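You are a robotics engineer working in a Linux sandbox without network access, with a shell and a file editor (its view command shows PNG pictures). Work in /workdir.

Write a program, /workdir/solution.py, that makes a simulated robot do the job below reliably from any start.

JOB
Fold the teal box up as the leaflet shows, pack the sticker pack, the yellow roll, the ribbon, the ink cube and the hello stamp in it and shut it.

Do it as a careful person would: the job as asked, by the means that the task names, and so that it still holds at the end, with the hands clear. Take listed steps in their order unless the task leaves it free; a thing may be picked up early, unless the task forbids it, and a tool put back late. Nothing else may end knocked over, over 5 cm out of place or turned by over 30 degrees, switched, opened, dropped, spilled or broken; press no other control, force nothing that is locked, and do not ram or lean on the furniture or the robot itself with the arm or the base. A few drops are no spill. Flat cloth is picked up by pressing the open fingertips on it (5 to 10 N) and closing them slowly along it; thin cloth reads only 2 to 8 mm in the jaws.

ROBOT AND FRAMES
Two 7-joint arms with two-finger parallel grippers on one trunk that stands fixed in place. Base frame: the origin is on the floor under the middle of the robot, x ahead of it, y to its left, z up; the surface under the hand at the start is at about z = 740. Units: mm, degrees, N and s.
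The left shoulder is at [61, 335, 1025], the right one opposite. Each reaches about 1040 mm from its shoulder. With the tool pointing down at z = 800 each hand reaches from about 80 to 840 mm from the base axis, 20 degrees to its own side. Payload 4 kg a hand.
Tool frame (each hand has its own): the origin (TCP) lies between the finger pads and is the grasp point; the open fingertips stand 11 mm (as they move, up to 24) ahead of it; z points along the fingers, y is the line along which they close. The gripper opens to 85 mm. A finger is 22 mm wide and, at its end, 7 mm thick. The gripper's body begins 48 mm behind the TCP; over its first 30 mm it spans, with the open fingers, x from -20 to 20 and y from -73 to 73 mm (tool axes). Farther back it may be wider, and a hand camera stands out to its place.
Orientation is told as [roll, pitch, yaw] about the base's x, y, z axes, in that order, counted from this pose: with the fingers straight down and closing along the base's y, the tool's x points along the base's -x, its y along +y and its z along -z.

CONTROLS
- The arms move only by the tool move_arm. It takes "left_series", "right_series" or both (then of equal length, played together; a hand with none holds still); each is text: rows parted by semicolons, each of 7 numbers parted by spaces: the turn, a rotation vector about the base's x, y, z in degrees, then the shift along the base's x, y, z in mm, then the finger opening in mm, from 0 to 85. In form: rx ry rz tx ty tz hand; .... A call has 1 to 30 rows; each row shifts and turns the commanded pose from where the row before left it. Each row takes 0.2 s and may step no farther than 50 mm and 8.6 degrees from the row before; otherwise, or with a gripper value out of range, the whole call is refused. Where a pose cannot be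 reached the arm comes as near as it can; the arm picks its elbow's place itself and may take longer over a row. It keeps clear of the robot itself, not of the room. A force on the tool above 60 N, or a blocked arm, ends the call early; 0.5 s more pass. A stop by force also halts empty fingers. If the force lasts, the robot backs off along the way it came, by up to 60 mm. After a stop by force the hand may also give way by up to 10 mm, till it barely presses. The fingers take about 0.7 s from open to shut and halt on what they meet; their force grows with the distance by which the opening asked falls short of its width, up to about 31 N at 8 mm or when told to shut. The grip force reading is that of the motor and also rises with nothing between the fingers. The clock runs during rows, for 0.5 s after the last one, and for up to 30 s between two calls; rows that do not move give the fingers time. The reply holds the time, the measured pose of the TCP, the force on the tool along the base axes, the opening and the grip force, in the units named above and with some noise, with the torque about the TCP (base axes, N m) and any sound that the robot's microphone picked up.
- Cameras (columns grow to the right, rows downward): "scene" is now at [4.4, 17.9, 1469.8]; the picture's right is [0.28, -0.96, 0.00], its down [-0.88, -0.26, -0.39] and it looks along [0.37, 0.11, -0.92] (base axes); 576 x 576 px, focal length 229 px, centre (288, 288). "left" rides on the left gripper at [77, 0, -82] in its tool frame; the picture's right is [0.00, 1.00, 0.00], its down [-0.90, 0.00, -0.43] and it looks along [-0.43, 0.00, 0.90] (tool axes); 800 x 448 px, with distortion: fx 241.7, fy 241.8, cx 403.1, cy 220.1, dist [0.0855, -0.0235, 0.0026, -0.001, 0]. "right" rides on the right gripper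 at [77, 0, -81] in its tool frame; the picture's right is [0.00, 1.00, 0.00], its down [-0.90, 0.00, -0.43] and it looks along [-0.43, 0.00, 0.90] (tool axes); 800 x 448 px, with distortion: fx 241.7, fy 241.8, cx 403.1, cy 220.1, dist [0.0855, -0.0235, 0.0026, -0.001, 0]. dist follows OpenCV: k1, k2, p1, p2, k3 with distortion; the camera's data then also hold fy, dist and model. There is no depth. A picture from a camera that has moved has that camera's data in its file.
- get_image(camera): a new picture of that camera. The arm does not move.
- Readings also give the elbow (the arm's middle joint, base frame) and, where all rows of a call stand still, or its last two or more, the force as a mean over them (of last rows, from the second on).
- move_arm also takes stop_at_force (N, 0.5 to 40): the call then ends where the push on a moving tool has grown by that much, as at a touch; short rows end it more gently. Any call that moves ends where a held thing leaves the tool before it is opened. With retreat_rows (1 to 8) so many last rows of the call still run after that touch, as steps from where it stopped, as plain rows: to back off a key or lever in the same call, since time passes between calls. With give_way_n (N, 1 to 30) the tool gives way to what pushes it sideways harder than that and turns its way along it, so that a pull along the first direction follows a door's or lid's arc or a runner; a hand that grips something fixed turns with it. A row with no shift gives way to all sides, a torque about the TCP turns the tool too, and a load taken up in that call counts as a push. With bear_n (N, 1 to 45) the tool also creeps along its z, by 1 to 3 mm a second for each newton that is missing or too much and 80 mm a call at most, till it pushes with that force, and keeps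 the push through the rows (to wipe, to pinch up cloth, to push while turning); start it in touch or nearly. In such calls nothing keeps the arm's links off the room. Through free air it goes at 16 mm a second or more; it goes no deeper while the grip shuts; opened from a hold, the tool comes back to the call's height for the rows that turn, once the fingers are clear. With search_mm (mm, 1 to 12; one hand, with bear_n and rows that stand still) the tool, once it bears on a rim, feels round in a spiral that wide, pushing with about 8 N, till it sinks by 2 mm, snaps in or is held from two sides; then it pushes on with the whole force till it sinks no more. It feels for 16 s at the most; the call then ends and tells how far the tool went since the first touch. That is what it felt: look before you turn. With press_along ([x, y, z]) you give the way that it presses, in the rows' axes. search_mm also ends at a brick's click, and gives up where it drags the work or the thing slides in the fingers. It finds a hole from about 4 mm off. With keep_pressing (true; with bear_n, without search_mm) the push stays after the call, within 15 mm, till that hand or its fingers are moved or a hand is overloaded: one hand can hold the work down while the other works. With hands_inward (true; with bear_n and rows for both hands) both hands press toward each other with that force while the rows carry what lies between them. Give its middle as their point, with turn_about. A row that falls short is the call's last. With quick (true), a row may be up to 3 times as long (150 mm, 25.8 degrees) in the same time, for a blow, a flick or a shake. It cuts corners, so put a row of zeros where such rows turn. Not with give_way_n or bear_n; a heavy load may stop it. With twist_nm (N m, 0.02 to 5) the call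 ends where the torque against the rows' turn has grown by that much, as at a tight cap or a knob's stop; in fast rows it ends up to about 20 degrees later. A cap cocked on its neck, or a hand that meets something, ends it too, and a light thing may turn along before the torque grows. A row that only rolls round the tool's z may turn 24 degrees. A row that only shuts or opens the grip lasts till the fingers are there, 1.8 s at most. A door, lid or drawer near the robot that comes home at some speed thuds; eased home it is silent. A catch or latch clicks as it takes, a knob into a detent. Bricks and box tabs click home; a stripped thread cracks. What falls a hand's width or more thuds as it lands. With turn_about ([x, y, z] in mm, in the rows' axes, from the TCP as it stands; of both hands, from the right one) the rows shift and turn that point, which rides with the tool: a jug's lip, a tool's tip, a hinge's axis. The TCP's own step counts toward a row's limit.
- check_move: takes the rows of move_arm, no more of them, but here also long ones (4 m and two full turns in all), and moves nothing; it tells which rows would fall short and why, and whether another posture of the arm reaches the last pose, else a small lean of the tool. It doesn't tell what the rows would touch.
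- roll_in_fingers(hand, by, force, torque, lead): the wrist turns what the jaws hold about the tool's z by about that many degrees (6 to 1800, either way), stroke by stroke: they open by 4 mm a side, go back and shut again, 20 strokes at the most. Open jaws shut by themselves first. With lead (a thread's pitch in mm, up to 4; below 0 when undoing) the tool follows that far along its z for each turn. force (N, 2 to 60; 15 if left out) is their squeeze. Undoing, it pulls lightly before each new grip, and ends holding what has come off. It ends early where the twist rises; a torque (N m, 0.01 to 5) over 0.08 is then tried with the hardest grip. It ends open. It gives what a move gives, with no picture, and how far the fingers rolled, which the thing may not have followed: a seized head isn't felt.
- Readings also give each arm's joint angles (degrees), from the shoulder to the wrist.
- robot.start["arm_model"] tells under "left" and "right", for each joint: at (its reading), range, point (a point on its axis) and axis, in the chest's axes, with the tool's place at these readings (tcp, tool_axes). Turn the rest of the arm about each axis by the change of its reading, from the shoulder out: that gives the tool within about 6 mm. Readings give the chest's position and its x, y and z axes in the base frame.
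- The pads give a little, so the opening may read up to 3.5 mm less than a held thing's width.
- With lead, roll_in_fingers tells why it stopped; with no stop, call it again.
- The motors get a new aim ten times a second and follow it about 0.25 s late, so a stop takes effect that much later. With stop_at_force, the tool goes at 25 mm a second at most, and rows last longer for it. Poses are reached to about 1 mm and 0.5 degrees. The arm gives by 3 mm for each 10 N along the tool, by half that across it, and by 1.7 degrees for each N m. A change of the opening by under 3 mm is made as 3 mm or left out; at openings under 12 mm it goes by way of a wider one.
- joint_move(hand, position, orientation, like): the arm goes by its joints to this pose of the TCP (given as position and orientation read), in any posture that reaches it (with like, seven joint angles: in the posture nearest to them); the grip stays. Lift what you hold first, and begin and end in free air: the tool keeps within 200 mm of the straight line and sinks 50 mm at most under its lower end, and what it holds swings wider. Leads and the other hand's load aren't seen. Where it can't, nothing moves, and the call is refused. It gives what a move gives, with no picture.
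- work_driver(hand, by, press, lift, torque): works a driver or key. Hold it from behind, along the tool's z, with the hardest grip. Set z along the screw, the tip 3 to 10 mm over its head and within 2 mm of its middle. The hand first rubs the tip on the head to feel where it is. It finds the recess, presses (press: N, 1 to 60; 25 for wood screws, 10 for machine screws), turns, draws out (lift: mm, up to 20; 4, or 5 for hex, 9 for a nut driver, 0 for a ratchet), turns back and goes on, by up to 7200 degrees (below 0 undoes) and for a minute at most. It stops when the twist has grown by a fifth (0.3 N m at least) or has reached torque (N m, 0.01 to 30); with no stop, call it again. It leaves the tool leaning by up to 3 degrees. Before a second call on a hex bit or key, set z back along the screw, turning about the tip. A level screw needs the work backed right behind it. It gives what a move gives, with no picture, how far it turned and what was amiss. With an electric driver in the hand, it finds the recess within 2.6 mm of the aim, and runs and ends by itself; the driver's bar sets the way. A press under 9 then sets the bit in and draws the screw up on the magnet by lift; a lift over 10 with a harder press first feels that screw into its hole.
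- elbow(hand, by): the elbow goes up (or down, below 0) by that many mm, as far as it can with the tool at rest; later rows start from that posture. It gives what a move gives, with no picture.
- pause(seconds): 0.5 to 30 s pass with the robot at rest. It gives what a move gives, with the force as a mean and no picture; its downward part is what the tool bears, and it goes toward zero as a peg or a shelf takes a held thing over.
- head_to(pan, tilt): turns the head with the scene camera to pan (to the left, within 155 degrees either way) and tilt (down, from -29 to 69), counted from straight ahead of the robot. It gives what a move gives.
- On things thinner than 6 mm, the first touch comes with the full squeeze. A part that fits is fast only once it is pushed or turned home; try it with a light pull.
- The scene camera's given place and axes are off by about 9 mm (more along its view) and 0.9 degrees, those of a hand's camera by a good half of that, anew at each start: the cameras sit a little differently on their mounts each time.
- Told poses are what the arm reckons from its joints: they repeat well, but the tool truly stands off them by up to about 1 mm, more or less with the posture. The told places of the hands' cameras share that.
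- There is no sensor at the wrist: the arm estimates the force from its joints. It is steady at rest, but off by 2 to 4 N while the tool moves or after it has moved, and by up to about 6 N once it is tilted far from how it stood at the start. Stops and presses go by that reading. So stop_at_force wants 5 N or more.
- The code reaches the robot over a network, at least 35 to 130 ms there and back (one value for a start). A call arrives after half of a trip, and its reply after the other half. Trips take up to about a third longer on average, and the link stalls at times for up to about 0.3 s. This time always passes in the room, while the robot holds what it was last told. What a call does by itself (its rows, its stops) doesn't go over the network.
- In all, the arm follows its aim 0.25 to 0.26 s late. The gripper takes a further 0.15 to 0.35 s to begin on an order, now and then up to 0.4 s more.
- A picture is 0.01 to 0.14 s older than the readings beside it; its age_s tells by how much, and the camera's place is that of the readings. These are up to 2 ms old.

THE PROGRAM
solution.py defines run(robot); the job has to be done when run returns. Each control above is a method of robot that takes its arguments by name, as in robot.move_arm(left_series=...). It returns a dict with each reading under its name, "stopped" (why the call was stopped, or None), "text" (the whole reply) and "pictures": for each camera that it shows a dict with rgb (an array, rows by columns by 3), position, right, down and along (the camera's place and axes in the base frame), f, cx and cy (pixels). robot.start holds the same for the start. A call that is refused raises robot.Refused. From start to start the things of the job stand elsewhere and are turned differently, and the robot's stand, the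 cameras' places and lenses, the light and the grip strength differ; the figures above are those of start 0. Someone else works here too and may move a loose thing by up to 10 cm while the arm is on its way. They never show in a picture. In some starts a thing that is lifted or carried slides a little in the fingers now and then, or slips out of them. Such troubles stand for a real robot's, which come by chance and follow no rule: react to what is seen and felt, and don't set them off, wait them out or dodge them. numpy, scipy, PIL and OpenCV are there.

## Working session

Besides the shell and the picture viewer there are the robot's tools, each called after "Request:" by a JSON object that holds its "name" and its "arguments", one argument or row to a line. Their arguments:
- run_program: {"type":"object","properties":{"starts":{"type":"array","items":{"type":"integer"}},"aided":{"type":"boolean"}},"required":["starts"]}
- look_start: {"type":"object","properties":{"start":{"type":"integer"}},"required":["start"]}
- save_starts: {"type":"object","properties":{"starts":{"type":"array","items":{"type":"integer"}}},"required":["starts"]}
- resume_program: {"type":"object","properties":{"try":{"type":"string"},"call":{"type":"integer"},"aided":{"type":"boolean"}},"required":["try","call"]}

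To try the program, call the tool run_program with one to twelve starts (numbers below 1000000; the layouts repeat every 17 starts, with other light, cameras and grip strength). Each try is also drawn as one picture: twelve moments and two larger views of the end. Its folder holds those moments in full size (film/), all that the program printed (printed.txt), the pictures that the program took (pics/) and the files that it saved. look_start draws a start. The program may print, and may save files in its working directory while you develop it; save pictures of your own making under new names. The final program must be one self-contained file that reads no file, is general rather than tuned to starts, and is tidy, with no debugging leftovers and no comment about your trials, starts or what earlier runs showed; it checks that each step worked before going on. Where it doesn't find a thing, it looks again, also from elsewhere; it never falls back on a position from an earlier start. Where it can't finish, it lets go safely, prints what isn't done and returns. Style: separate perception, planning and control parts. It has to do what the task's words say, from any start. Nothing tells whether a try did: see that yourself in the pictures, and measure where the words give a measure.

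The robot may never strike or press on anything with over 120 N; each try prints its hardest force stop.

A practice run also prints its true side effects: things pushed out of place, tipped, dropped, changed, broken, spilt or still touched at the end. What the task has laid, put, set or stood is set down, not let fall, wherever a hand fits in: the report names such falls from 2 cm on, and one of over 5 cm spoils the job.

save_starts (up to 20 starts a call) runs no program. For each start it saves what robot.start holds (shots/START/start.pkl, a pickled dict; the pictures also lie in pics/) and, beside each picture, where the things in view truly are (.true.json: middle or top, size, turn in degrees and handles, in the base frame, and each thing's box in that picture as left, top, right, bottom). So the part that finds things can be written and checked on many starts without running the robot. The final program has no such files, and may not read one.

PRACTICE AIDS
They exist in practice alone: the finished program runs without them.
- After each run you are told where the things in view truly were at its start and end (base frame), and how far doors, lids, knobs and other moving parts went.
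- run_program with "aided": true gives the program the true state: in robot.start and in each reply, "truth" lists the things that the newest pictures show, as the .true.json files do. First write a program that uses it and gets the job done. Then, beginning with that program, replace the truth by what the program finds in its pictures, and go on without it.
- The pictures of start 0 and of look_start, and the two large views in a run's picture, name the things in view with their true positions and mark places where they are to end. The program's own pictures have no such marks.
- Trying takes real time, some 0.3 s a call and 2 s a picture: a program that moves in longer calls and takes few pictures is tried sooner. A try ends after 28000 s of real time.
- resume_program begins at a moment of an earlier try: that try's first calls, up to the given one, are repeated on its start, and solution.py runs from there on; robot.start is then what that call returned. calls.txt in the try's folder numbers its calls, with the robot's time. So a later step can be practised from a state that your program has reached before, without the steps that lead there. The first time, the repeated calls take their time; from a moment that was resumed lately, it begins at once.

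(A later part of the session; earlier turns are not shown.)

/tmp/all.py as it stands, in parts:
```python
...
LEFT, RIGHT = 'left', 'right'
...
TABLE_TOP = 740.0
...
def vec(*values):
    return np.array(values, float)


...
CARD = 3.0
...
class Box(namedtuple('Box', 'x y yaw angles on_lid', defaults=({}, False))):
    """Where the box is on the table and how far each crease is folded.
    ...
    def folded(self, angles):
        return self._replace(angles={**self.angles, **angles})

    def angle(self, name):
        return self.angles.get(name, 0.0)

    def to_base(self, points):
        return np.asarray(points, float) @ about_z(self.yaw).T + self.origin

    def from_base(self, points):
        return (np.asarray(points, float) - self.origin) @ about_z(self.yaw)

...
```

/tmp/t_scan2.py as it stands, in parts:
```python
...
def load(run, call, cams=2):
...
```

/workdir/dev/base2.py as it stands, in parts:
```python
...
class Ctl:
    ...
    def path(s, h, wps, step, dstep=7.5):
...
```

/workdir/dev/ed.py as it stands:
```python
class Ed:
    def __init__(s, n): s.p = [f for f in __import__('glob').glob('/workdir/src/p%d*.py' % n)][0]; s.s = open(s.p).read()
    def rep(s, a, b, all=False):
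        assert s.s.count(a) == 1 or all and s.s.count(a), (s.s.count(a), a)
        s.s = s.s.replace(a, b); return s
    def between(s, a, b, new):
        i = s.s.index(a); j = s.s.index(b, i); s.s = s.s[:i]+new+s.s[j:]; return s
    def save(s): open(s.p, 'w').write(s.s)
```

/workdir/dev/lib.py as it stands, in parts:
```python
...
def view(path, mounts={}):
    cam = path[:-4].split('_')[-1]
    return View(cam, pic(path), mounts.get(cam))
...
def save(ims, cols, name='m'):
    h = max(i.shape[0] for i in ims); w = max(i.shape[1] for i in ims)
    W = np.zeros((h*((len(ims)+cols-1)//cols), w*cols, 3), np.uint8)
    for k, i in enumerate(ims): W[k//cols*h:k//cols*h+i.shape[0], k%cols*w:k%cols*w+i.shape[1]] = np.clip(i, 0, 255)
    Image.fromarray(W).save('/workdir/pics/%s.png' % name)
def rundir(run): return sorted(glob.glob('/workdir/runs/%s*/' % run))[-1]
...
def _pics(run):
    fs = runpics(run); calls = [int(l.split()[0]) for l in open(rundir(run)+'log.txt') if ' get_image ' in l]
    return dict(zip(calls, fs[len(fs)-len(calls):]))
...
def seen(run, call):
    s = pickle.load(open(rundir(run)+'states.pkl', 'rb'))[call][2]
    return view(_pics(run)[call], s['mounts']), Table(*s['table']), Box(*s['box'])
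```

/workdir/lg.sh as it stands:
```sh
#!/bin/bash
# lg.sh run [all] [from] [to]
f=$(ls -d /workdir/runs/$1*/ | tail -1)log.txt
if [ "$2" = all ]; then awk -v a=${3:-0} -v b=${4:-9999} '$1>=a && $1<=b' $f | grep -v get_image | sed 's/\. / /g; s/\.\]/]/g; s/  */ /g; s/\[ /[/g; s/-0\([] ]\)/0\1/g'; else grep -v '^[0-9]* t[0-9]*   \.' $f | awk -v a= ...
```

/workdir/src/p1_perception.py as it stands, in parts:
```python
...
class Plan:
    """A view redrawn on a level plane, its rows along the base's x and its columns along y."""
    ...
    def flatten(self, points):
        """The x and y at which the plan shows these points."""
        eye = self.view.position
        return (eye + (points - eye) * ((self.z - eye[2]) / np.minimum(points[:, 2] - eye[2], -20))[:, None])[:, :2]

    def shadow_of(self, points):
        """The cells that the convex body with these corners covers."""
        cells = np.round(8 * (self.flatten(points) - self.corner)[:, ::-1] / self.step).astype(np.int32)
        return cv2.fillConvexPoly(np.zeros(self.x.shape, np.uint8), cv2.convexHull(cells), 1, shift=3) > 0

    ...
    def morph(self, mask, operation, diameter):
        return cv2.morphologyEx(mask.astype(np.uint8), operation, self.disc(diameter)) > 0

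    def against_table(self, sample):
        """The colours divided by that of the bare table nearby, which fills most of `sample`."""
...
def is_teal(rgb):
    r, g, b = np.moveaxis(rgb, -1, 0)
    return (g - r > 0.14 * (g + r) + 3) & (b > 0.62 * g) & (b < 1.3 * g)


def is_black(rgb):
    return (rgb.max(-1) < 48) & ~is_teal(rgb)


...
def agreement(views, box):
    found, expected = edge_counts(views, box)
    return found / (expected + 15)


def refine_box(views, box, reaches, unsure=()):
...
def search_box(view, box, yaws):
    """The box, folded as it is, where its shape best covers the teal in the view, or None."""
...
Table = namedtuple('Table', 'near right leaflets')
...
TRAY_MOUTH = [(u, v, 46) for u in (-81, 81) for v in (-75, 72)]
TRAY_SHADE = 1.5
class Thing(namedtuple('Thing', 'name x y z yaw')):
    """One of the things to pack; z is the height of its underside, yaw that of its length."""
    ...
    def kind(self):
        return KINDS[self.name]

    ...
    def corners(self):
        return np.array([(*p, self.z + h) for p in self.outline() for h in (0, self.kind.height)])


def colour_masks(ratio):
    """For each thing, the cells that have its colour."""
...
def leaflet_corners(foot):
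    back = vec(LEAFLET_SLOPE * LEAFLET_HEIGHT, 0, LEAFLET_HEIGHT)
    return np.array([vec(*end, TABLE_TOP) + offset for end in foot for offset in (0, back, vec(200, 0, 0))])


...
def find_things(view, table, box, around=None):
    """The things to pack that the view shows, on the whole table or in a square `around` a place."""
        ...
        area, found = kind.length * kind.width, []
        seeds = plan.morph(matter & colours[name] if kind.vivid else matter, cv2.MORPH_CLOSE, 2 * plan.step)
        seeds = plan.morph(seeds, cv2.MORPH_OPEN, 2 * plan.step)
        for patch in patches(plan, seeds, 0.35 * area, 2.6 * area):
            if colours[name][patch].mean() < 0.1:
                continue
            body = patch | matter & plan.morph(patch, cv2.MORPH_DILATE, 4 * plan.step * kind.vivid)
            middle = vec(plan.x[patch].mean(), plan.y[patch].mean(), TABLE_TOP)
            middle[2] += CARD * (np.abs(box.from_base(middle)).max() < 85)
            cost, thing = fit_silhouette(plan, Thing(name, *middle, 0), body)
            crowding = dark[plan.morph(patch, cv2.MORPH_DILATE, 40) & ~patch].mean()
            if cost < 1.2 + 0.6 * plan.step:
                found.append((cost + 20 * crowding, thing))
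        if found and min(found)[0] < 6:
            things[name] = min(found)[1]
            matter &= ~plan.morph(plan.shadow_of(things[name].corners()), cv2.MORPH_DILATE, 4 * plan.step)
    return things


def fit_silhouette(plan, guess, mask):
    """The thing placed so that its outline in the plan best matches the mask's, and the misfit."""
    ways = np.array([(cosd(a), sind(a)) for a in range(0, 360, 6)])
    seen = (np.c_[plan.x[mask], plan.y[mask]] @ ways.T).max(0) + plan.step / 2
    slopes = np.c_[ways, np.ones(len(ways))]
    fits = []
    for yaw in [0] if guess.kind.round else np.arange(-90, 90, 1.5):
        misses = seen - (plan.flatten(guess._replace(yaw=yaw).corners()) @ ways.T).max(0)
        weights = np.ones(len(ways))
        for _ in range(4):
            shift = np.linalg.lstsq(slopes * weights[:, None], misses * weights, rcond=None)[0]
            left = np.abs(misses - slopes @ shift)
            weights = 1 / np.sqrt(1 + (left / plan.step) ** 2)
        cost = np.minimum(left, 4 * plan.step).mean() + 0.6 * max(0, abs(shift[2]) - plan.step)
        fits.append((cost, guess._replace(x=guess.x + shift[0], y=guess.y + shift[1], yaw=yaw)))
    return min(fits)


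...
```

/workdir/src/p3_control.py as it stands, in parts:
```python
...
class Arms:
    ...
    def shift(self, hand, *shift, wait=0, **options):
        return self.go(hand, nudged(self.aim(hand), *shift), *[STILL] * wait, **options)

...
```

```bash
cd /workdir; W=250 ./lg.sh 055_start92 "" 235 262 | sed 's/fs .*inner [0-9/?]*//; s/ fw.*//' ; echo; W=250 ./lg.sh 055_start18 "" 300 330 | sed 's/fs .*inner [0-9/?]*//; s/ fw.*//' | grep -v " M "; ./lg.sh 055_start18 all 476 500 | sed 's/front=.*inner=[0-9.]*//; s/fs .*inner [0-9/?]*//' | cut -c1-150
```

```text
235 t544 M 0.58 0.61 all 0.61 [442.8 -232.8 0.6] err [-0.2 -1.8 -0.4]  back 40/37 flap 49/51
235 t544 ===== 7 packing the sticker pack
238 t554 T left ribbon [-59.5 468.4 -0.6] e[-0.2 1. 0. ] cube [125.7 222.6 -45.6] e[-0.7 1.1 0. ] roll [12. 289.7 -0.6] e[-0.1 1.1 0. ] pack [89.6 323.6 71.4] e[-0.8 -0.3 1. ] stamp [167.5 417.7 -81.6] e[0.2 0.6 1. ]
245 t565 M 0.63 all 0.63 [443.2 -231.1 0.7] err [0.2 -0.1 -0.3]  back 39/40 flap 49/51
251 t579 M 0.84 all 0.84 [445.7 -229.3 0.6] err [2.7 1.7 -0.4]  back 40/40 flap 49/51
251 t579 T left
253 t581 M 0.86 all 0.86 [444.7 -229.6 0.7] err [1.7 1.4 -0.3]  back 40/40 flap 49/51
253 t581 T left
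255 t587 T scene ribbon [-57.2 464.7 -0.7] e[2.4 0.3 0. ] cube [126.9 217.2 -45.7] e[1.8 -0.7 0. ] roll [12.7 285.6 -0.7] e[1.7 0.2 0. ] pack [-32.6 23.5 0.8] e[-0.2 -0.5 0.5] stamp [169.1 412.6 -86.2] e[2.4 -0.8 -3.5]
257 t595 T left pack [-30.9 24.8 0.8] e[1.4 0.8 0.5]

300 t650 T left ribbon [47.4 -33. -1.2] e[-1.5 1.3 0. ] roll [41. 32.2 -1.2] e[-2.3 0.4 0. ] pack [-32.7 24.4 0.3] e[-1.8 1.1 0.5]
300 t650 ===== 10 packing the ink cube
302 t656 T left cube [244.5 334. -88.2] e[-1.9 -0.7 1. ]
315 t678 T left ribbon [47.5 -33. -1.2] e[-1.7 0.8 0. ] roll [41.2 32.5 -1.2] e[-2.5 0.2 0. ] pack [-32.6 24.4 0.3] e[-2. 0.5 0.5]
317 t680 T left ribbon [47.7 -32.9 -1.2] e[-1.6 0.9 0. ] roll [41.3 32.6 -1.2] e[-2.2 0.3 0. ] pack [-32.3 24.9 0.3] e[-1.7 1.1 0.5]
319 t686 T scene ribbon [51.7 -34. -1.2] e[2.5 -0.1 0. ] roll [45.8 32.4 -1.2] e[2.3 0.1 0. ] pack [-28.4 23.5 3.3] e[2.2 -0.3 3.5] stamp [-4.2 439.3 -5.7] e[-0.1 0. -4.5]
321 t688 T scene ribbon [51.4 -32.9 -1.2] e[2.2 1. 0. ] roll [46.5 33.3 -1.2] e[2.9 1.1 0. ] pack [-27.6 24.3 1.8] e[3. 0.6 2. ] stamp [-6.2 439.3 -5.7] e[-2.1 -0. -4.5]
323 t690 T scene ribbon [50.6 -32.9 -1.2] e[1.4 1. 0. ] roll [44.9 31.4 -1.2] e[1.4 -0.8 0. ] pack [-30.5 23.8 3.3] e[0.2 0. 3.5] stamp [-6.1 437.6 -5.7] e[-2. -1.7 -4.5]
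325 t693 T scene ribbon [51.2 -32.5 -1.2] e[2. 1.4 0. ] roll [47. 33.1 -1.2] e[3.4 1. 0. ] pack [-28.2 24.3 3.3] e[2.4 0.6 3.5] stamp [-5.5 440.3 -5.7] e[-1.4 1. -4.5]
327 t695 T scene ribbon [50.6 -32.6 -1.2] e[1.4 1.3 0. ] roll [45.1 33.3 -1.2] e[1.5 1.1 0. ] pack [-29.6 24.2 1.8] e[1. 0.4 2. ] stamp [-5.4 439.1 -5.7] e[-1.3 -0.2 -4.5]
329 t699 T left ribbon [48.6 -31.7 -1.2] e[-0.7 2.2 0. ] roll [42.2 30.6 -1.2] e[-1.3 -1.6 0. ] pack [-32.4 23.2 0.3] e[-1.8 -0.6 0.5] stamp [-7.2 438.8 -1.2] e[-3.1 -0.6 0. ]
476 t1019 M 0.89 all 0.89 [414 -237.4 1.1] err [-1 1.6 0.1]  back 39/39 flap 48/48 fw 98/100 nw 91/91
476 t1019 T left ribbon [47.2 -33.1 -1.1] e[-2.2 0.4 0 ] roll [41.1 32.7 -1.1] e[-2.5 0.2 0 ] pack [-33.3 24.7 0.4] e[-2.7 0.7 0.5] stamp [-6.3 -52.2 
476 t1019 ===== 12 shutting the box
477 t1024 travel 1392 l [-2 67 195] F[0 1 -3] w0.0 r [-1 -290 200] F[-2 1 -1] w84.8  
479 t1024 M 0.78 0.68 all 0.74 [413.5 -241.1 1.2] err [-1.5 -2.1 0.2]  back 40/39 flap 45/48 fw 99/100 nw 92/91
480 t1027 act 1753 l [-1 68 77] F[1 2 -2] w0.0 r [0 -286 201] F[-2 1 -1] w84.8  
481 t1028 act 1754 l [0 78 69] F[-1 1 -2] w0.0 r [0 -286 200] F[-1 1 -1] w84.8  
482 t1030 act 1755 l [0 78 69] F[0 1 -2] w0.0 r [0 -290 69] F[-3 1 -2] w84.8  
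483 t1037 act 1756 l [0 78 69] F[0 1 -2] w0.0 r [0 -71 91] F[-2 0 -1] w84.8  
484 t1038 act 1756 l [0 78 69] F[0 0 -2] w0.0 r [0 -62 70] F[-1 1 -2] w84.8  
485 t1040 act 1757 l [-1 123 84] F[-1 1 -2] w0.0 r [0 -62 70] F[-2 1 -2] w84.8  
486 t1042 act 1758 l [-1 127 108] F[-1 0 -1] w0.0 r [1 -51 65] F[-2 0 -1] w84.8  
487 t1043 act 1760 l [-1 127 108] F[-1 0 -1] w0.0 r [1 -51 65] F[-2 0 0] w84.8  
488 t1047 act 1761 l [0 73 93] F[0 0 -1] w0.0 r [1 -51 65] F[-2 0 0] w84.8  
489 t1050 act 1763 l [1 80 77] F[-1 -1 -1] w0.0 r [1 -46 59] F[-4 0 0] w84.8  
490 t1051 act 1765 l [1 105 82] F[0 0 -2] w0.0 r [1 -46 59] F[-4 0 0] w84.8  
491 t1052 act 1766 l [1 175 142] F[-1 0 -1] w0.0 r [1 -46 59] F[-3 0 1] w84.8  
492 t1056 act 1767 l [1 175 142] F[1 1 -1] w0.0 r [1 -43 51] F[-1 -1 -1] w84.8  
493 t1057 act 1768 l [1 175 142] F[0 1 -1] w0.0 r [0 -47 61] F[-2 0 -2] w84.8  
494 t1061 act 1769 l [1 175 142] F[0 1 -1] w0.0 r [1 -51 87] F[-3 -1 0] w84.8  
495 t1064 act 1770 l [1 175 142] F[1 1 -1] w0.0 r [0 -91 196] F[-2 0 -1] w84.8  
497 t1064 M 0.08 0.16 all 0.14 [412.4 -240.1 1.4] err [0.4 -139.1 0.4]  back 45/71 lid 84/2 flap 62/48 fw 99/99 nw 92/91
497 t1064 !! shutting the lid: the box is not where it was
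498 t1072 release 1441 l [1 175 150] F[0 -1 -2] w0.0 r [0 -91 196] F[-2 0 -2] w84.8  
499 t1075 travel 1392 l [1 150 200] F[0 -1 -1] w0.0 r [0 -171 200] F[-2 1 1] w0.0  
```

```bash
cd /workdir; grep -n "out of reach\|stopped in" runs/055_start18/log.txt | cut -c1-260 | head; ./lg.sh 055_start18 all 461 477 | sed 's/front=.*inner=[0-9.]*//; s/fs .*inner [0-9/?]*//' | cut -c1-150; tail -3 runs/055_start18/calls.txt | cut -c1-200; sed -n 480,483p runs/055_start18/calls.txt | cut -c1-200
cat > dev/t1.py <<'EOF'
exec(open('/workdir/dev/lib.py').read())
ims=[]
for r, c in (('055_start92', 251), ('055_start18', 315), ('055_start18', 478), ('055_start18', 479)):
    v, table, box = seen(r, c); ims.append(v.rgb)
save(ims, 2)
EOF
python3 dev/t1.py
```

```text
150:129 t288   . act 1567 l [-42.  70.  52.] F[ 0. -0.  1.] w23.5 r [ -0. -58.  25.] F[-3. -1.  5.] w0.0 front=90.6 rim=98.0 inner=43.2  stopped in row 4 (left hand): the held thing left the tool; the commanded pose is now the measured one 
306:266 t594   . place 1707 l [-30.  24.  35.] F[0. 1. 0.] w49.1 r [ -39. -322.  259.] F[-2. -1. -0.] w0.0 front=89.4 rim=80.5 inner=98.5  stopped in row 6 (left hand): the force on the tool changed by as much as was asked; the commanded pose now lies on the r
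461 t993 M 0.90 all 0.90 [414.1 -237.6 1.1] err [-0.9 1.4 0.1]  back 39/40 flap 48/48 fw 98/100 nw 91/91
461 t993 T left ribbon [47.5 -32.6 -1.1] e[-1.8 0.7 0 ] cube [-52.8 -38.5 -4.1] e[-3 -0.1 -4 ] roll [41.3 33.1 -1.1] e[-2.3 0.3 0 ] pack [-32.8 24.9 0
461 t993 ===== 11 packing the hello stamp
462 t998 reach_over 1401 l [-11 428 100] F[0 -1 0] w52.4 r [-41 -322 260] F[-1 0 1] w0.0  
463 t998 T left stamp [-4.8 439.9 0.4] e[-0.3 0.1 1.5]
464 t999 reach_over 1398 l [-11 428 100] F[0 -1 0] w52.4 r [-41 -322 260] F[-1 0 1] w0.0  
465 t1000 pick 1689 l [-11 429 54] F[0 -1 -1] w52.4 r [-41 -322 260] F[-1 0 1] w0.0  
466 t1002 pick 1690 l [-11 428 26] F[-1 0 -1] w52.4 r [-41 -322 260] F[-1 0 1] w0.0  
467 t1004 pick 1692 l [-11 427 26] F[-1 -1 0] w30.0 r [-41 -322 260] F[-1 0 1] w0.0  
468 t1006 place 1700 l [-10 428 62] F[-2 1 -1] w30.0 r [-41 -322 260] F[-1 0 1] w0.0  
469 t1010 place 1701 l [-11 -52 81] F[-2 1 -1] w30.0 r [-41 -322 260] F[-1 -1 0] w0.0  
470 t1010 M 0.85 all 0.85 [413.6 -237.6 1.1] err [-1.4 1.4 0.1]  back 39/40 flap 48/48 fw 98/100 nw 91/91
471 t1011 place 1706 l [-10 -52 81] F[-2 1 -1] w30.0 r [-40 -322 260] F[-1 -1 0] w0.0  
472 t1014 place 1707 l [-10 -52 29] F[-2 1 3] w30.0 r [-40 -322 260] F[-1 -1 0] w0.0  
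473 t1016 unload 1714 l [-11 -53 28] F[0 -1 3] w37.3 r [-40 -322 260] F[-1 -1 0] w0.0  
474 t1017 unload 1715 l [-10 -52 84] F[0 0 0] w36.7 r [-40 -322 260] F[-1 -1 0] w0.0  
475 t1019 reach_over 1401 l [-47 -12 145] F[-1 -1 0] w85.3 r [-40 -322 260] F[-3 -1 0] w0.0  
476 t1019 M 0.89 all 0.89 [414 -237.4 1.1] err [-1 1.6 0.1]  back 39/39 flap 48/48 fw 98/100 nw 91/91
476 t1019 T left ribbon [47.2 -33.1 -1.1] e[-2.2 0.4 0 ] roll [41.1 32.7 -1.1] e[-2.5 0.2 0 ] pack [-33.3 24.7 0.4] e[-2.7 0.7 0.5] stamp [-6.3 -52.2 
476 t1019 ===== 12 shutting the box
477 t1024 travel 1392 l [-2 67 195] F[0 1 -3] w0.0 r [-1 -290 200] F[-2 1 -1] w84.8  
535 1172.5 s get_image
536 1183.4 s move_arm
537 1185.2 s move_arm
480 1026.7 s move_arm
481 1028.1 s move_arm
482 1030.2 s move_arm
483 1036.8 s move_arm
```

View /workdir/pics/m.png

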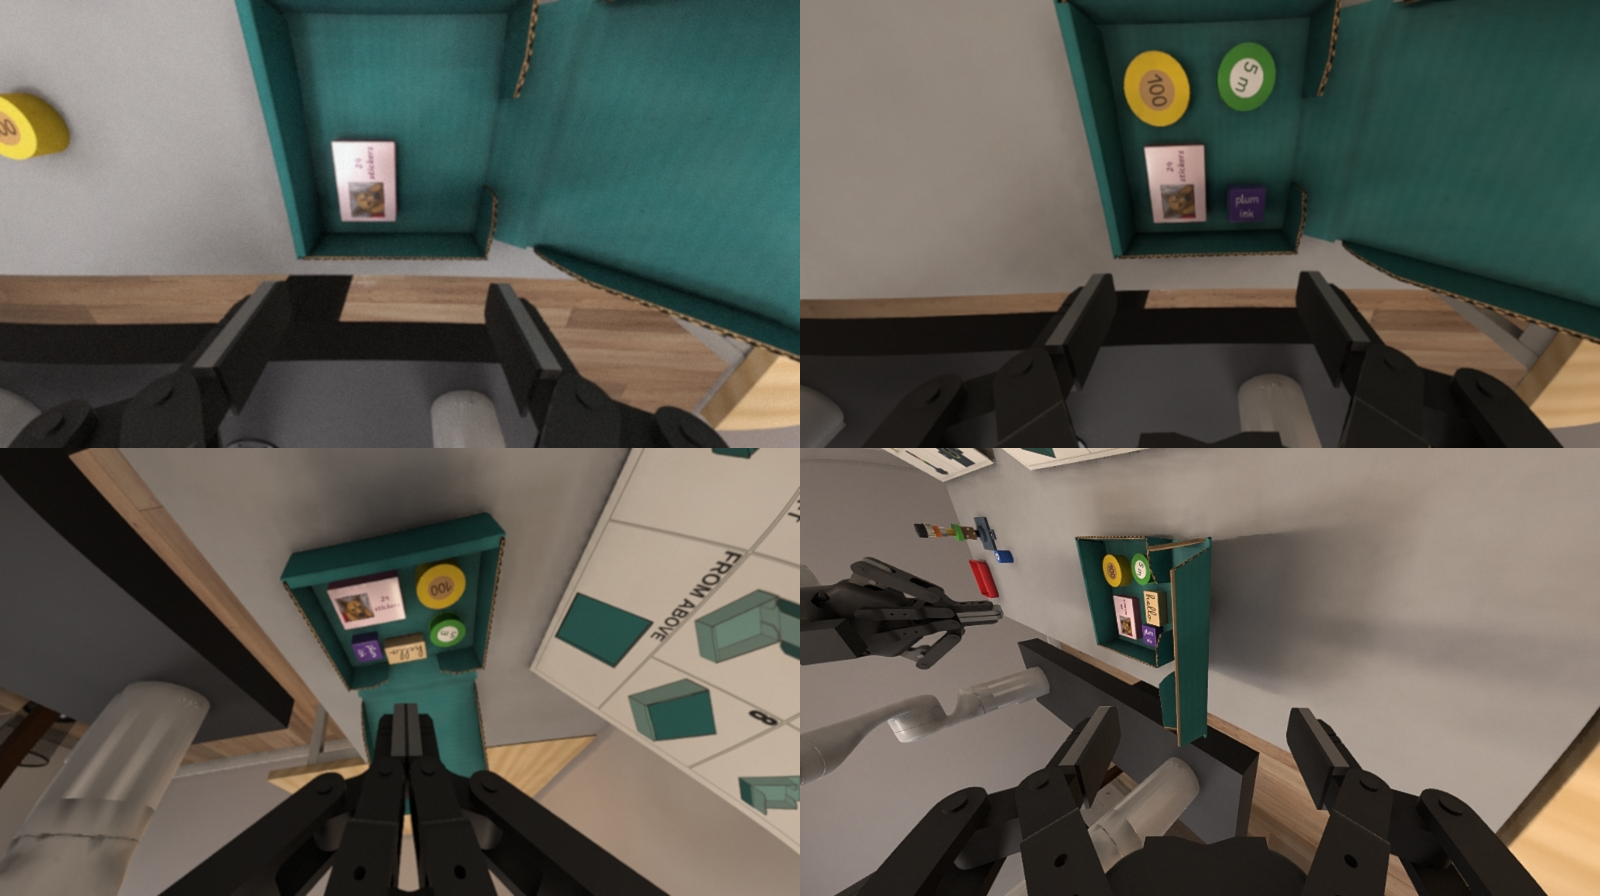

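```bash
cd /workdir; grep "^266 " runs/055_start18/log.txt | cut -c130-500; cat > dev/t2.py <<'EOF'
exec(open('/workdir/dev/lib.py').read())
run=sys.argv[1]
S = pickle.load(open(rundir(run)+'states.pkl','rb')); last={'l':np.zeros(3),'r':np.zeros(3)}
for l in open(rundir(run)+'log.txt'):
    m = re.match(r'(\d+) t\d+   \. (\S+) (\d+) l \[(.*?)\] F\[(.*?)\] w\S+ r \[(.*?)\] F\[(.*?)\]', l)
    if not m or int(m[1]) < int(sys.argv[2]): continue
    s = S[int(m[1])][2]; box = Box(*s['box'])
    for h, H, p, f in (('l', LEFT, m[4], m[5]), ('r', RIGHT, m[6], m[7])):
        d = np.array(p.split(), float)-box.from_base(s['aims'][H][0])
        if np.linalg.norm(np.array(f.split(), float)) < 5 and np.linalg.norm(d-last[h]) > 3.5:
            print(m[1], m[2], m[3], h, d.round(), p, s['aims'][H][1].round()); last[h] = d
EOF
python3 dev/t2.py 055_start18 250
```

```text
98.5  stopped in row 6 (left hand): the force on the tool changed by as much as was asked; the commanded pose now lies on the row's line, as far along as the tool got 
266 place 1707 l [ 0. -1.  5.] -30.  24.  35. [181.   0.   0.]
267 unload 1714 l [-0. -0. -0.] -30.  24.  35. [181.   0.   0.]
370 reach_over 1401 l [-3. -4. -1.] -51. -43. 104. [184.   0.   0.]
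399 reach_over 1401 l [-1. -7. -4.] -53. -46. 101. [  5. -10.  -1.]
417 reach_over 1401 l [ -1. -11.  -5.] -49. -50. 100. [183.   0.   0.]
481 act 1754 l [-0. -1.  1.] -0. 78. 69. [261.  -1.  25.]
```

```bash
cd /workdir; cat > dev/t1.py <<'EOF'
exec(open('/workdir/dev/lib.py').read())
ims=[]
fs0=fit_silhouette
def fit_silhouette(plan, guess, mask):
    r = fs0(plan, guess, mask); print('  fit', guess.name, r[0].round(2), mask.sum()*plan.step**2); return r
for r, c in (('055_start92', 251), ('055_start18', 315), ('055_start18', 319)):
    v, table, box = seen(r, c)
    print(list(find_things(v, table, box, box[:2])))
    plan = Plan(v, vec(*box[:2]) - 190, (380, 380), TABLE_TOP + 18, 1.25)
    top = (plan.x > table.near + 4) & (plan.y > table.right + 6) & (plan.rgb.max(-1) > 0)
    for foot in table.leaflets: top &= ~plan.morph(plan.shadow_of(leaflet_corners(foot)), cv2.MORPH_DILATE, 16)
    card = is_teal(plan.rgb); sample = top & ~card & ~is_black(plan.rgb) & (plan.x < table.near + 420)
    ratio = plan.against_table(sample); ratio[plan.shadow_of(box.to_base(TRAY_MOUTH))] *= TRAY_SHADE
    grey = (ratio.max(-1) < 1.14 * ratio.min(-1)) & (ratio.mean(-1) < 1.2) & (plan.rgb.min(-1) < 243)
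    cool = (ratio[..., 0] < 0.93 * ratio[..., 1]) & (ratio[..., 2] > 0.8 * ratio[..., 1])
    matter = top & ~grey & ~cool & ~is_black(plan.rgb)& (ratio.max(-1) > 0.3)
    cm = colour_masks(ratio)
    for uv in ((-51,-38), (-40,-30), (-30,10), (-10,25), (10,-20)):
        i = tuple(((box.to_base((*uv,0))[:2]-plan.corner)/1.25).astype(int)); print(uv, plan.rgb[i], ratio[i])
    ims += [plan.rgb, np.dstack([matter, cm['sticker pack'], cm['ink cube']])*255]
save(ims, 6)
EOF
python3 dev/t1.py
```

```text
  fit sticker pack 2.21 3148.4375
  fit hello stamp 6.19 3148.4375
  fit hello stamp 3.61 1012.5
[]
(-51, -38) [27.75 59.38 57.53] [0.29 0.64 0.63]
(-40, -30) [34.75 68.32 67.07] [0.32 0.69 0.67]
(-30, 10) [204.17 177.31 178.48] [1.72 1.68 1.68]
(-10, 25) [229.43 206.62 211.53] [1.99 2.   2.04]
(10, -20) [48.96 97.03 94.11] [0.41 0.92 0.9 ]
  fit ribbon 0.2 1560.9375
  fit ink cube 2.38 1003.125
  fit yellow roll 0.78 2101.5625
  fit sticker pack 0.66 3551.5625
  fit hello stamp 18.27 2007.8125
['ribbon', 'yellow roll', 'sticker pack']
(-51, -38) [49.06 34.81 57.76] [0.62 0.52 0.88]
(-40, -30) [44.91 28.95 58.95] [0.52 0.4  0.85]
(-30, 10) [149.89 122.88 117.83] [1.67 1.62 1.63]
(-10, 25) [201.66 167.99 159.66] [2.25 2.19 2.22]
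(10, -20) [34.3  68.3  60.19] [0.37 0.85 0.81]
  fit ribbon 1.12 2350.0
  fit ink cube 2.87 993.75
  fit yellow roll 2.48 3106.25
  fit sticker pack 1.26 3787.5
['ribbon', 'yellow roll', 'sticker pack']
(-51, -38) [75.59 48.91 85.32] [1.19 0.86 1.58]
(-40, -30) [139.82 115.67 146.61] [1.98 1.77 2.46]
(-30, 10) [126.46  92.59  79.93] [1.86 1.53 1.45]
(-10, 25) [198.19 155.69 155.19] [2.72 2.37 2.53]
(10, -20) [38.88 74.64 66.67] [0.53 1.09 1.05]
```

View /workdir/pics/m.png

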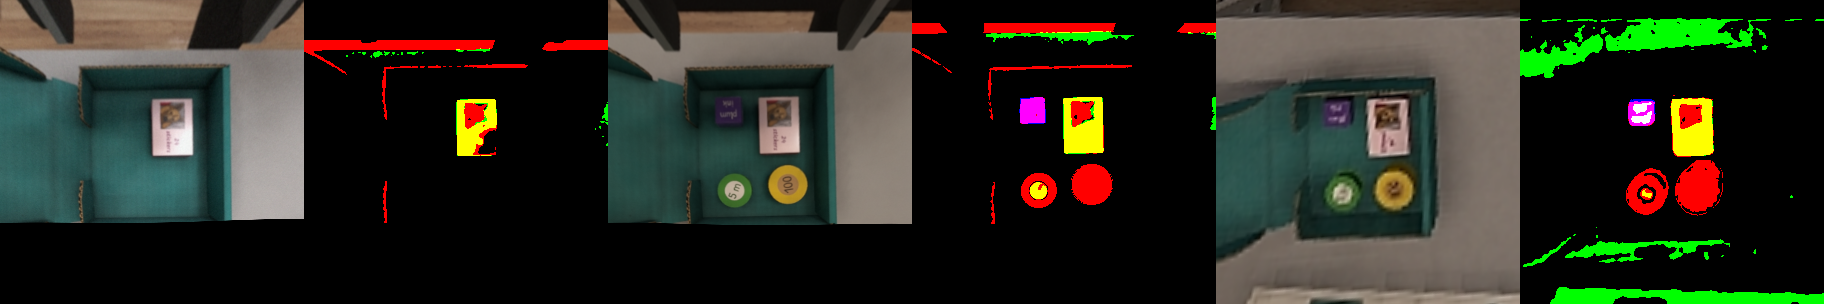

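```bash
cd /workdir; python3 - <<'EOF'
exec(open('/workdir/dev/ed.py').read())
e=Ed(1)
e.rep("    cool = (ratio[..., 0] < 0.93 * ratio[..., 1]) & (ratio[..., 2] > 0.8 * ratio[..., 1])\n",
      "    cool = (ratio[..., 0] < np.minimum(0.93 * ratio[..., 1], 1.3)) & (ratio[..., 2] > 0.8 * ratio[..., 1])\n")
e.rep("""            middle[2] += CARD * (np.abs(box.from_base(middle)).max() < 85)
            cost, thing = fit_silhouette(plan, Thing(name, *middle, 0), body)
""","""            in_tray = np.abs(box.from_base(middle)).max() < 85
            cost, thing = fit_silhouette(plan, Thing(name, *middle + vec(0, 0, CARD * in_tray), 0), body)
""")
e.rep("if cost < 1.2 + 0.6 * plan.step:","if cost < 1.2 + 0.6 * plan.step + 1.2 * in_tray:")
e.rep('''    """The thing placed so that its outline in the plan best matches the mask's, and the misfit."""''',
'''    """The misfit and the thing, placed so that its outline in the plan best matches the mask's.

    The mask may hold the thing's top alone, where its sides lie in deep shade.
    """''')
e.rep("""    for yaw in [0] if guess.kind.round else np.arange(-90, 90, 1.5):
        misses = seen - (plan.flatten(guess._replace(yaw=yaw).corners()) @ ways.T).max(0)
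""","""    for yaw, top_only in itertools.product([0] if guess.kind.round else np.arange(-90, 90, 1.5), (0, 1)):
        misses = seen - (plan.flatten(guess._replace(yaw=yaw).corners()[top_only::1 + top_only]) @ ways.T).max(0)
""")
e.rep("0.6 * max(0, abs(shift[2]) - plan.step)\n","0.6 * max(0, abs(shift[2]) - plan.step) + 0.4 * top_only\n")
e.save()
EOF
cat > dev/reg.py <<'EOF'
exec(open('/workdir/dev/lib.py').read())
for run in sys.argv[1:]:
    S = pickle.load(open(rundir(run)+'states.pkl','rb')); P = _pics(run); k = 0; worst = 0
    for l in open(rundir(run)+'log.txt'):
        if l.split()[2:3] != ['T']: continue
        c = int(l.split()[0])
        if c not in P or S[c][2]['table'] is None or c < 20: continue
        k += 1
        if k > 24: break
        s = S[c][2]; v = view(P[c], s['mounts']); box = Box(*s['box'])
        if os.path.exists(rundir(run)+'m%03d.pkl' % c): box = Box(*pickle.load(open(rundir(run)+'m%03d.pkl' % c, 'rb'))['out'])
        old = {m[0]: (np.array(m[1].split(), float), np.array(m[2].split(), float)) for m in re.findall(r'(\w+) \[([^\]]*)\] e\[([^\]]*)\]', l)}
        new = {n.split()[-1]: t for n, t in find_things(v, Table(*s['table']), box).items()} if v.camera == 'scene' else \
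              {n.split()[-1]: t for n, t in find_things(v, Table(*s['table']), box, box[:2] if os.path.exists(rundir(run)+'m%03d.pkl' % c) or not old else box.to_base((*np.mean([o[0][:2] for o in old.values()], 0), 0))[:2]).items()}
        out = []
        for n, t in new.items():
            p = box.from_base((t.x, t.y, 0))[:2]
            if n not in old: out.append('+%s %s' % (n, p.round()))
            elif np.linalg.norm(p-old[n][0][:2]) > 1: out.append('%s err %s->%s' % (n, old[n][1][:2], (old[n][1][:2]+p-old[n][0][:2]).round(1)))
        out += ['-'+n for n in old if n not in new]
        if out: print(run, c, v.camera, *out)
EOF
OMP_NUM_THREADS=1 python3 dev/reg.py 055_start18 055_start92 055_start54 055_start73 055_start110 | cut -c1-200
```

```text
055_start18 315 left +cube [-50. -38.]
055_start18 317 left +cube [-50. -38.]
055_start18 319 scene +cube [-52. -37.] pack err [ 2.2 -0.3]->[-0.7  1.4]
055_start18 321 scene +cube [-53. -35.]
055_start18 323 scene +cube [-54. -36.] pack err [0.2 0. ]->[-2.7  1.4]
055_start18 325 scene +cube [-52. -35.]
055_start18 327 scene +cube [-52. -36.] pack err [1.  0.4]->[-2.1  2.2]
055_start18 329 left +cube [-50. -36.] -stamp
055_start18 331 left ribbon err [ 40.9 709. ]->[ 41.5 710.2]
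055_start18 339 left +cube [-50. -38.]
055_start18 341 left +cube [-51. -38.]
055_start18 343 scene +cube [-52. -36.] pack err [1.  0.5]->[-2.2  2.3]
055_start18 345 scene +cube [-52. -36.] pack err [1.  0.4]->[-2.1  2.1]
055_start18 347 scene +cube [-54. -37.] pack err [0.7 0.3]->[-2.6  1.2]
055_start18 349 scene +cube [-52. -36.] pack err [2.6 0.1]->[-0.1  1.8]
055_start18 351 scene +cube [-53. -35.] pack err [1.3 0.8]->[-1.5  3.1]
055_start92 251 left +pack [-34.  24.]
055_start92 253 left +pack [-33.  24.]
055_start92 255 scene pack err [-0.2 -0.5]->[ 1.4 -1. ]
055_start92 257 left pack err [1.4 0.8]->[0.3 1.1]
055_start92 270 left +pack [-33.  26.]
055_start92 272 left +pack [-33.  27.]
055_start92 274 scene pack err [ 0.3 -0.9]->[ 1.4 -1.5]
055_start92 280 left +pack [-33.  27.]
055_start92 282 left +pack [-33.  26.]
055_start92 284 scene pack err [ 0.2 -0.7]->[ 1.5 -1.5]
055_start92 290 left +pack [-33.  27.]
055_start92 292 left +pack [-33.  27.]
055_start92 294 scene pack err [ 0.7 -0.6]->[ 1.3 -1.5]
055_start92 300 left +pack [-33.  27.]
055_start92 302 left +pack [-33.  26.]
055_start92 304 scene pack err [ 0.4 -0.9]->[ 1.5 -1.4]
055_start92 310 left +pack [-33.  27.]
055_start92 312 left +pack [-33.  27.]
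055_start92 314 scene pack err [ 0.2 -0.7]->[ 1.4 -1.5]
055_start92 320 left +pack [-32.  26.]
055_start92 322 left +pack [-33.  27.]
055_start92 324 scene pack err [ 0.3 -0.9]->[ 1.5 -1.6]
055_start92 330 left +pack [-33.  27.]
055_start54 239 left roll err [-1.1 -4.3]->[-0.9 -2.3]
055_start54 252 left pack err [-1.9 -1. ]->[-1.3  0. ]
055_start54 254 left +cube [-70. 358.] -stamp
055_start54 267 left +cube [-69. 359.]
055_start54 284 left +cube [-71. 357.] +stamp [166. 348.]
055_start54 312 left cube err [-2.1 -0.9]->[0.4 0.3]
055_start54 327 left cube err [-2.2 -0.5]->[0.2 0.7]
055_start54 329 left cube err [-2.2 -0.7]->[0.2 0.4]
055_start54 331 scene cube err [ 1.4 -2. ]->[-3.4  1.4] +roll [49. 32.] +pack [-26.  22.]
055_start54 346 left +cube [-49. -39.]
055_start73 287 left cube err [-1.4 -0.3]->[0.8 0.7]
055_start73 302 left cube err [-2.  -0.3]->[0.3 0.8] stamp err [0.8 1.1]->[2.1 1.8]
055_start110 291 left cube err [-1.9 -1.4]->[ 0.6 -0. ]
055_start110 306 left cube err [-1.9 -0.8]->[0.4 0.6]
```

```bash
cd /workdir; ./lg.sh 055_start18 "" 497 540 | sed 's/fs .*inner [0-9/?]*//' | cut -c1-150; cat > dev/t1.py <<'EOF'
exec(open('/workdir/dev/lib.py').read())
P=_pics('055_start18'); ims=[]
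for c in P:
    if c>500 and 'scene' in P[c]:
        v, table, box = seen('055_start18', c)
        b = search_box(v, box, box.yaw + np.arange(-40, 41, 4)); print(c, box[:3], box.angle('back'), box.angle('lid'), b and b[:3])
        b = search_box(v, box.folded({'back':40,'lid':0,'flap':50}), box.yaw + np.arange(-40, 41, 4)); print('   ', b and b[:3])
        if b: b = refine_box([v], b, (6,4,2)); print('   ', b[:3], agreement([v], b))
        ims.append(v.rgb[100:400, 100:500])
save(ims, 4)
EOF
python3 dev/t1.py
```

```text
497 t1064 M 0.08 0.16 all 0.14 [412.4 -240.1 1.4] err [0.4 -139.1 0.4]  back 45/71 lid 84/2 flap 62/48 fw 99/99 nw 92/91
497 t1064 !! shutting the lid: the box is not where it was
501 t1075 M 0.22 0.15 all 0.20 [411.9 -244.6 0.5] err [-0.1 -143.6 -0.5]  back 73/71 lid 7/0 flap 62/48 fw 99/99 nw 92/91
507 t1095 M 0.00 0.00 all 0.00 [466.7 -320.2 17.9] err [54.7 -219.2 16.9]  back 73/41 lid 0/0 flap 62/48 fw 99/99 nw 92/91
514 t1113 M 0.00 0.00 all 0.00 [462.5 -319.8 10.3] err [50.5 -218.8 9.3]  back 73/41 lid 0/0 flap 62/48 fw 99/99 nw 92/91
521 t1132 M 0.00 0.01 all 0.00 [462.5 -310.4 11. ] err [50.5 -209.4 10. ]  back 73/41 lid 0/0 flap 62/48 fw 99/99 nw 92/91
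528 t1152 M 0.00 0.01 all 0.00 [467.8 -326.7 6.7] err [55.8 -225.7 5.7]  back 73/41 lid 0/0 flap 62/48 fw 99/99 nw 92/91
535 t1172 M 0.00 0.00 all 0.00 [462.3 -317.2 6.2] err [50.3 -216.2 5.2]  back 73/41 lid 0/0 flap 62/48 fw 99/99 nw 92/91
537 t1185 !! Stopped at shutting the box the box was lost from sight
504 (np.float64(413.4755237126351), np.float64(-241.09464670526924), np.float64(1.191058555884866)) 88 91 (np.float64(465.0), np.float64(-320.0), np.float64(17.191058555884865))
    (np.float64(410.0), np.float64(-80.0), np.float64(1.191058555884866))
    (np.float64(410.62914552281546), np.float64(-83.46065283766002), np.float64(0.45467335120060615)) 0.5317725752508361
511 (np.float64(466.7314682770035), np.float64(-320.3892414604915), np.float64(17.90425436066648)) 89.20568999605483 92.1821277176023 (np.float64(460.0), np.float64(-320.0), np.float64(9.904254360666481))
    (np.float64(405.0), np.float64(-85.0), np.float64(1.9042543606664815))
    (np.float64(410.85304068597463), np.float64(-98.05563599237061), np.float64(1.4465606858564235)) 0.9012345679012346
518 (np.float64(462.4760825109679), np.float64(-319.78057135912456), np.float64(10.314223449259153)) 89.19538725293543 92.25491126262581 (np.float64(460.0), np.float64(-310.0), np.float64(10.314223449259153))
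    (np.float64(405.0), np.float64(-85.0), np.float64(2.3142234492591527))
    (np.float64(409.7298371549858), np.float64(-97.72994643181842), np.float64(1.7524812822900362)) 0.898360655737705
525 (np.float64(462.6175690729296), np.float64(-310.48916044340865), np.float64(10.978141311902895)) 89.33135800233319 92.82446768525868 (np.float64(465.0), np.float64(-325.0), np.float64(6.978141311902895))
    (np.float64(410.0), np.float64(-75.0), np.float64(-1.0218586880971046))
    (np.float64(410.2930354178241), np.float64(-78.1571104747777), np.float64(-0.40681626833612616)) 0.504950495049505
532 (np.float64(467.6516321212649), np.float64(-325.4467818003962), np.float64(6.796737508045163)) 88.91965489108382 93.12681336800937 (np.float64(460.0), np.float64(-315.0), np.float64(6.796737508045163))
    (np.float64(410.0), np.float64(-75.0), np.float64(-1.2032624919548374))
    (np.float64(409.98798127114463), np.float64(-77.31097665534355), np.float64(-0.7383318290132611)) 0.5133333333333333
```

```bash
cd /workdir; wc -l src/*.py; cat src/p0_model.py
```

```text
  139 src/p0_model.py
  526 src/p1_perception.py
  494 src/p2_planning.py
  650 src/p3_control.py
 1809 total
"""Folds the teal mailer box, packs five things in it and shuts it.

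Lengths are in mm, angles in degrees, forces in N.  The box frame has its origin on the table
under the middle of the box's base; v points to the front wall, u to the far side and z up.
"""
import itertools
import math
import re
from collections import namedtuple

import cv2
import numpy as np
from scipy.spatial.transform import Rotation

LEFT, RIGHT = 'left', 'right'
HANDS = (LEFT, RIGHT)
TABLE_TOP = 740.0


class Setback(Exception):
    """A try at a step went wrong; the step may be tried again."""


class Failure(Exception):
    """A step cannot be done."""


def vec(*values):
    return np.array(values, float)


def sind(angle):
    return math.sin(math.radians(angle))


def cosd(angle):
    return math.cos(math.radians(angle))


def wrap(angle, period=360):
    return (angle + period / 2) % period - period / 2


def rotation(vector):
    """The matrix of a rotation vector in degrees."""
    return cv2.Rodrigues(np.radians(np.asarray(vector, float)))[0]


def about_z(angle):
    return rotation((0, 0, angle))


def other(hand):
    return LEFT if hand == RIGHT else RIGHT


# ======================================================================================
# The box
# ======================================================================================

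CARD = 3.0
Panel = namedtuple('Panel', 'parent point axis outline')


def _panels():
    """Each panel of the flat blank: its hinge on its parent and its convex outline."""
    def span(half, v0, v1):
        return [(-half, v0), (half, v0), (half, v1), (-half, v1)]

    panels = {
        'base': Panel(None, None, None, span(86, -81, 81)),
        'front': Panel('base', (0, 81), (1, 0, 0), span(87.2, 81, 126.5)),
        'rim': Panel('front', (0, 126.5), (1, 0, 0), span(83, 126.5, 133.5)),
        'inner': Panel('rim', (0, 133.5), (1, 0, 0), [(-82.8, 133.5), (82.8, 133.5), (80, 176), (-80, 176)]),
        'back': Panel('base', (0, -81), (-1, 0, 0), span(86, -126, -81)),
        'lid': Panel('back', (0, -126), (-1, 0, 0), span(81, -277, -126)),
        'flap': Panel('lid', (0, -277), (-1, 0, 0), [(-65.4, -315.4), (65.4, -315.4), (77.8, -277), (-77.8, -277)]),
    }
    for side, s in (('far', 1), ('near', -1)):
        def mirrored(*outline):
            return [(s * u, v) for u, v in outline][::s]

        panels[side + ' side'] = Panel('base', (86 * s, 0), (0, -s, 0), mirrored(
            (86, -79), (130.9, -79), (130.9, 77.5), (86, 77.5)))
        panels[side + ' front ear'] = Panel(side + ' side', (0, 77.5), (1, 0, 0), mirrored(
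            (89, 77.5), (128.5, 77.5), (128.5, 117.2), (118.6, 136.9), (89, 136.9)))
        panels[side + ' back ear'] = Panel(side + ' side', (0, -79), (-1, 0, 0), mirrored(
            (89.4, -130.3), (118.8, -130.3), (129.2, -110.3), (129.2, -79), (89.4, -79)))
        panels[side + ' wing'] = Panel('lid', (81 * s, 0), (0, -s, 0), mirrored(
            (81, -273), (118.6, -257.7), (118.6, -173.3), (107.5, -152), (93.8, -136.8), (81, -132)))
        panels[side + ' tab'] = Panel('inner', (0, 176), (1, 0, 0), mirrored(
            (30, 176), (63, 176), (63, 179), (30, 179)))
    return panels


PANELS = _panels()


class Box(namedtuple('Box', 'x y yaw angles on_lid', defaults=({}, False))):
    """Where the box is on the table and how far each crease is folded.

    With `on_lid`, the back wall and the lid lie on the table and the tray is tipped up instead.
    """

    @property
    def origin(self):
        return vec(self.x, self.y, TABLE_TOP)

    def moved(self, x, y, yaw):
        return self._replace(x=x, y=y, yaw=yaw)

    def folded(self, angles):
        return self._replace(angles={**self.angles, **angles})

    def angle(self, name):
        return self.angles.get(name, 0.0)

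    def to_base(self, points):
        return np.asarray(points, float) @ about_z(self.yaw).T + self.origin

    def from_base(self, points):
        return (np.asarray(points, float) - self.origin) @ about_z(self.yaw)

    def distance_to(self, box):
        """How far the box's front and back ends lie from those of another place, at most."""
        ends = [(0, 150, 0), (0, -200, 0)]
        return np.linalg.norm(self.to_base(ends) - box.to_base(ends), axis=1).max()

    def frames(self):
        """For each panel, the turn and the shift that take it from the flat blank to its place."""
        def hinged(frame, panel, angle):
            fold, point = rotation(vec(*panel.axis) * angle), vec(*panel.point, CARD / 2)
            return frame[0] @ fold, frame[0] @ (point - fold @ point) + frame[1]

        frames = {'base': hinged((about_z(self.yaw), self.origin), PANELS['back'], -self.angle('back') * self.on_lid)}
        for name, panel in PANELS.items():
            if panel.parent:
                frames[name] = hinged(frames[panel.parent], panel, self.angle(name))
        return np.array([f[0] for f in frames.values()]), np.array([f[1] for f in frames.values()])
```

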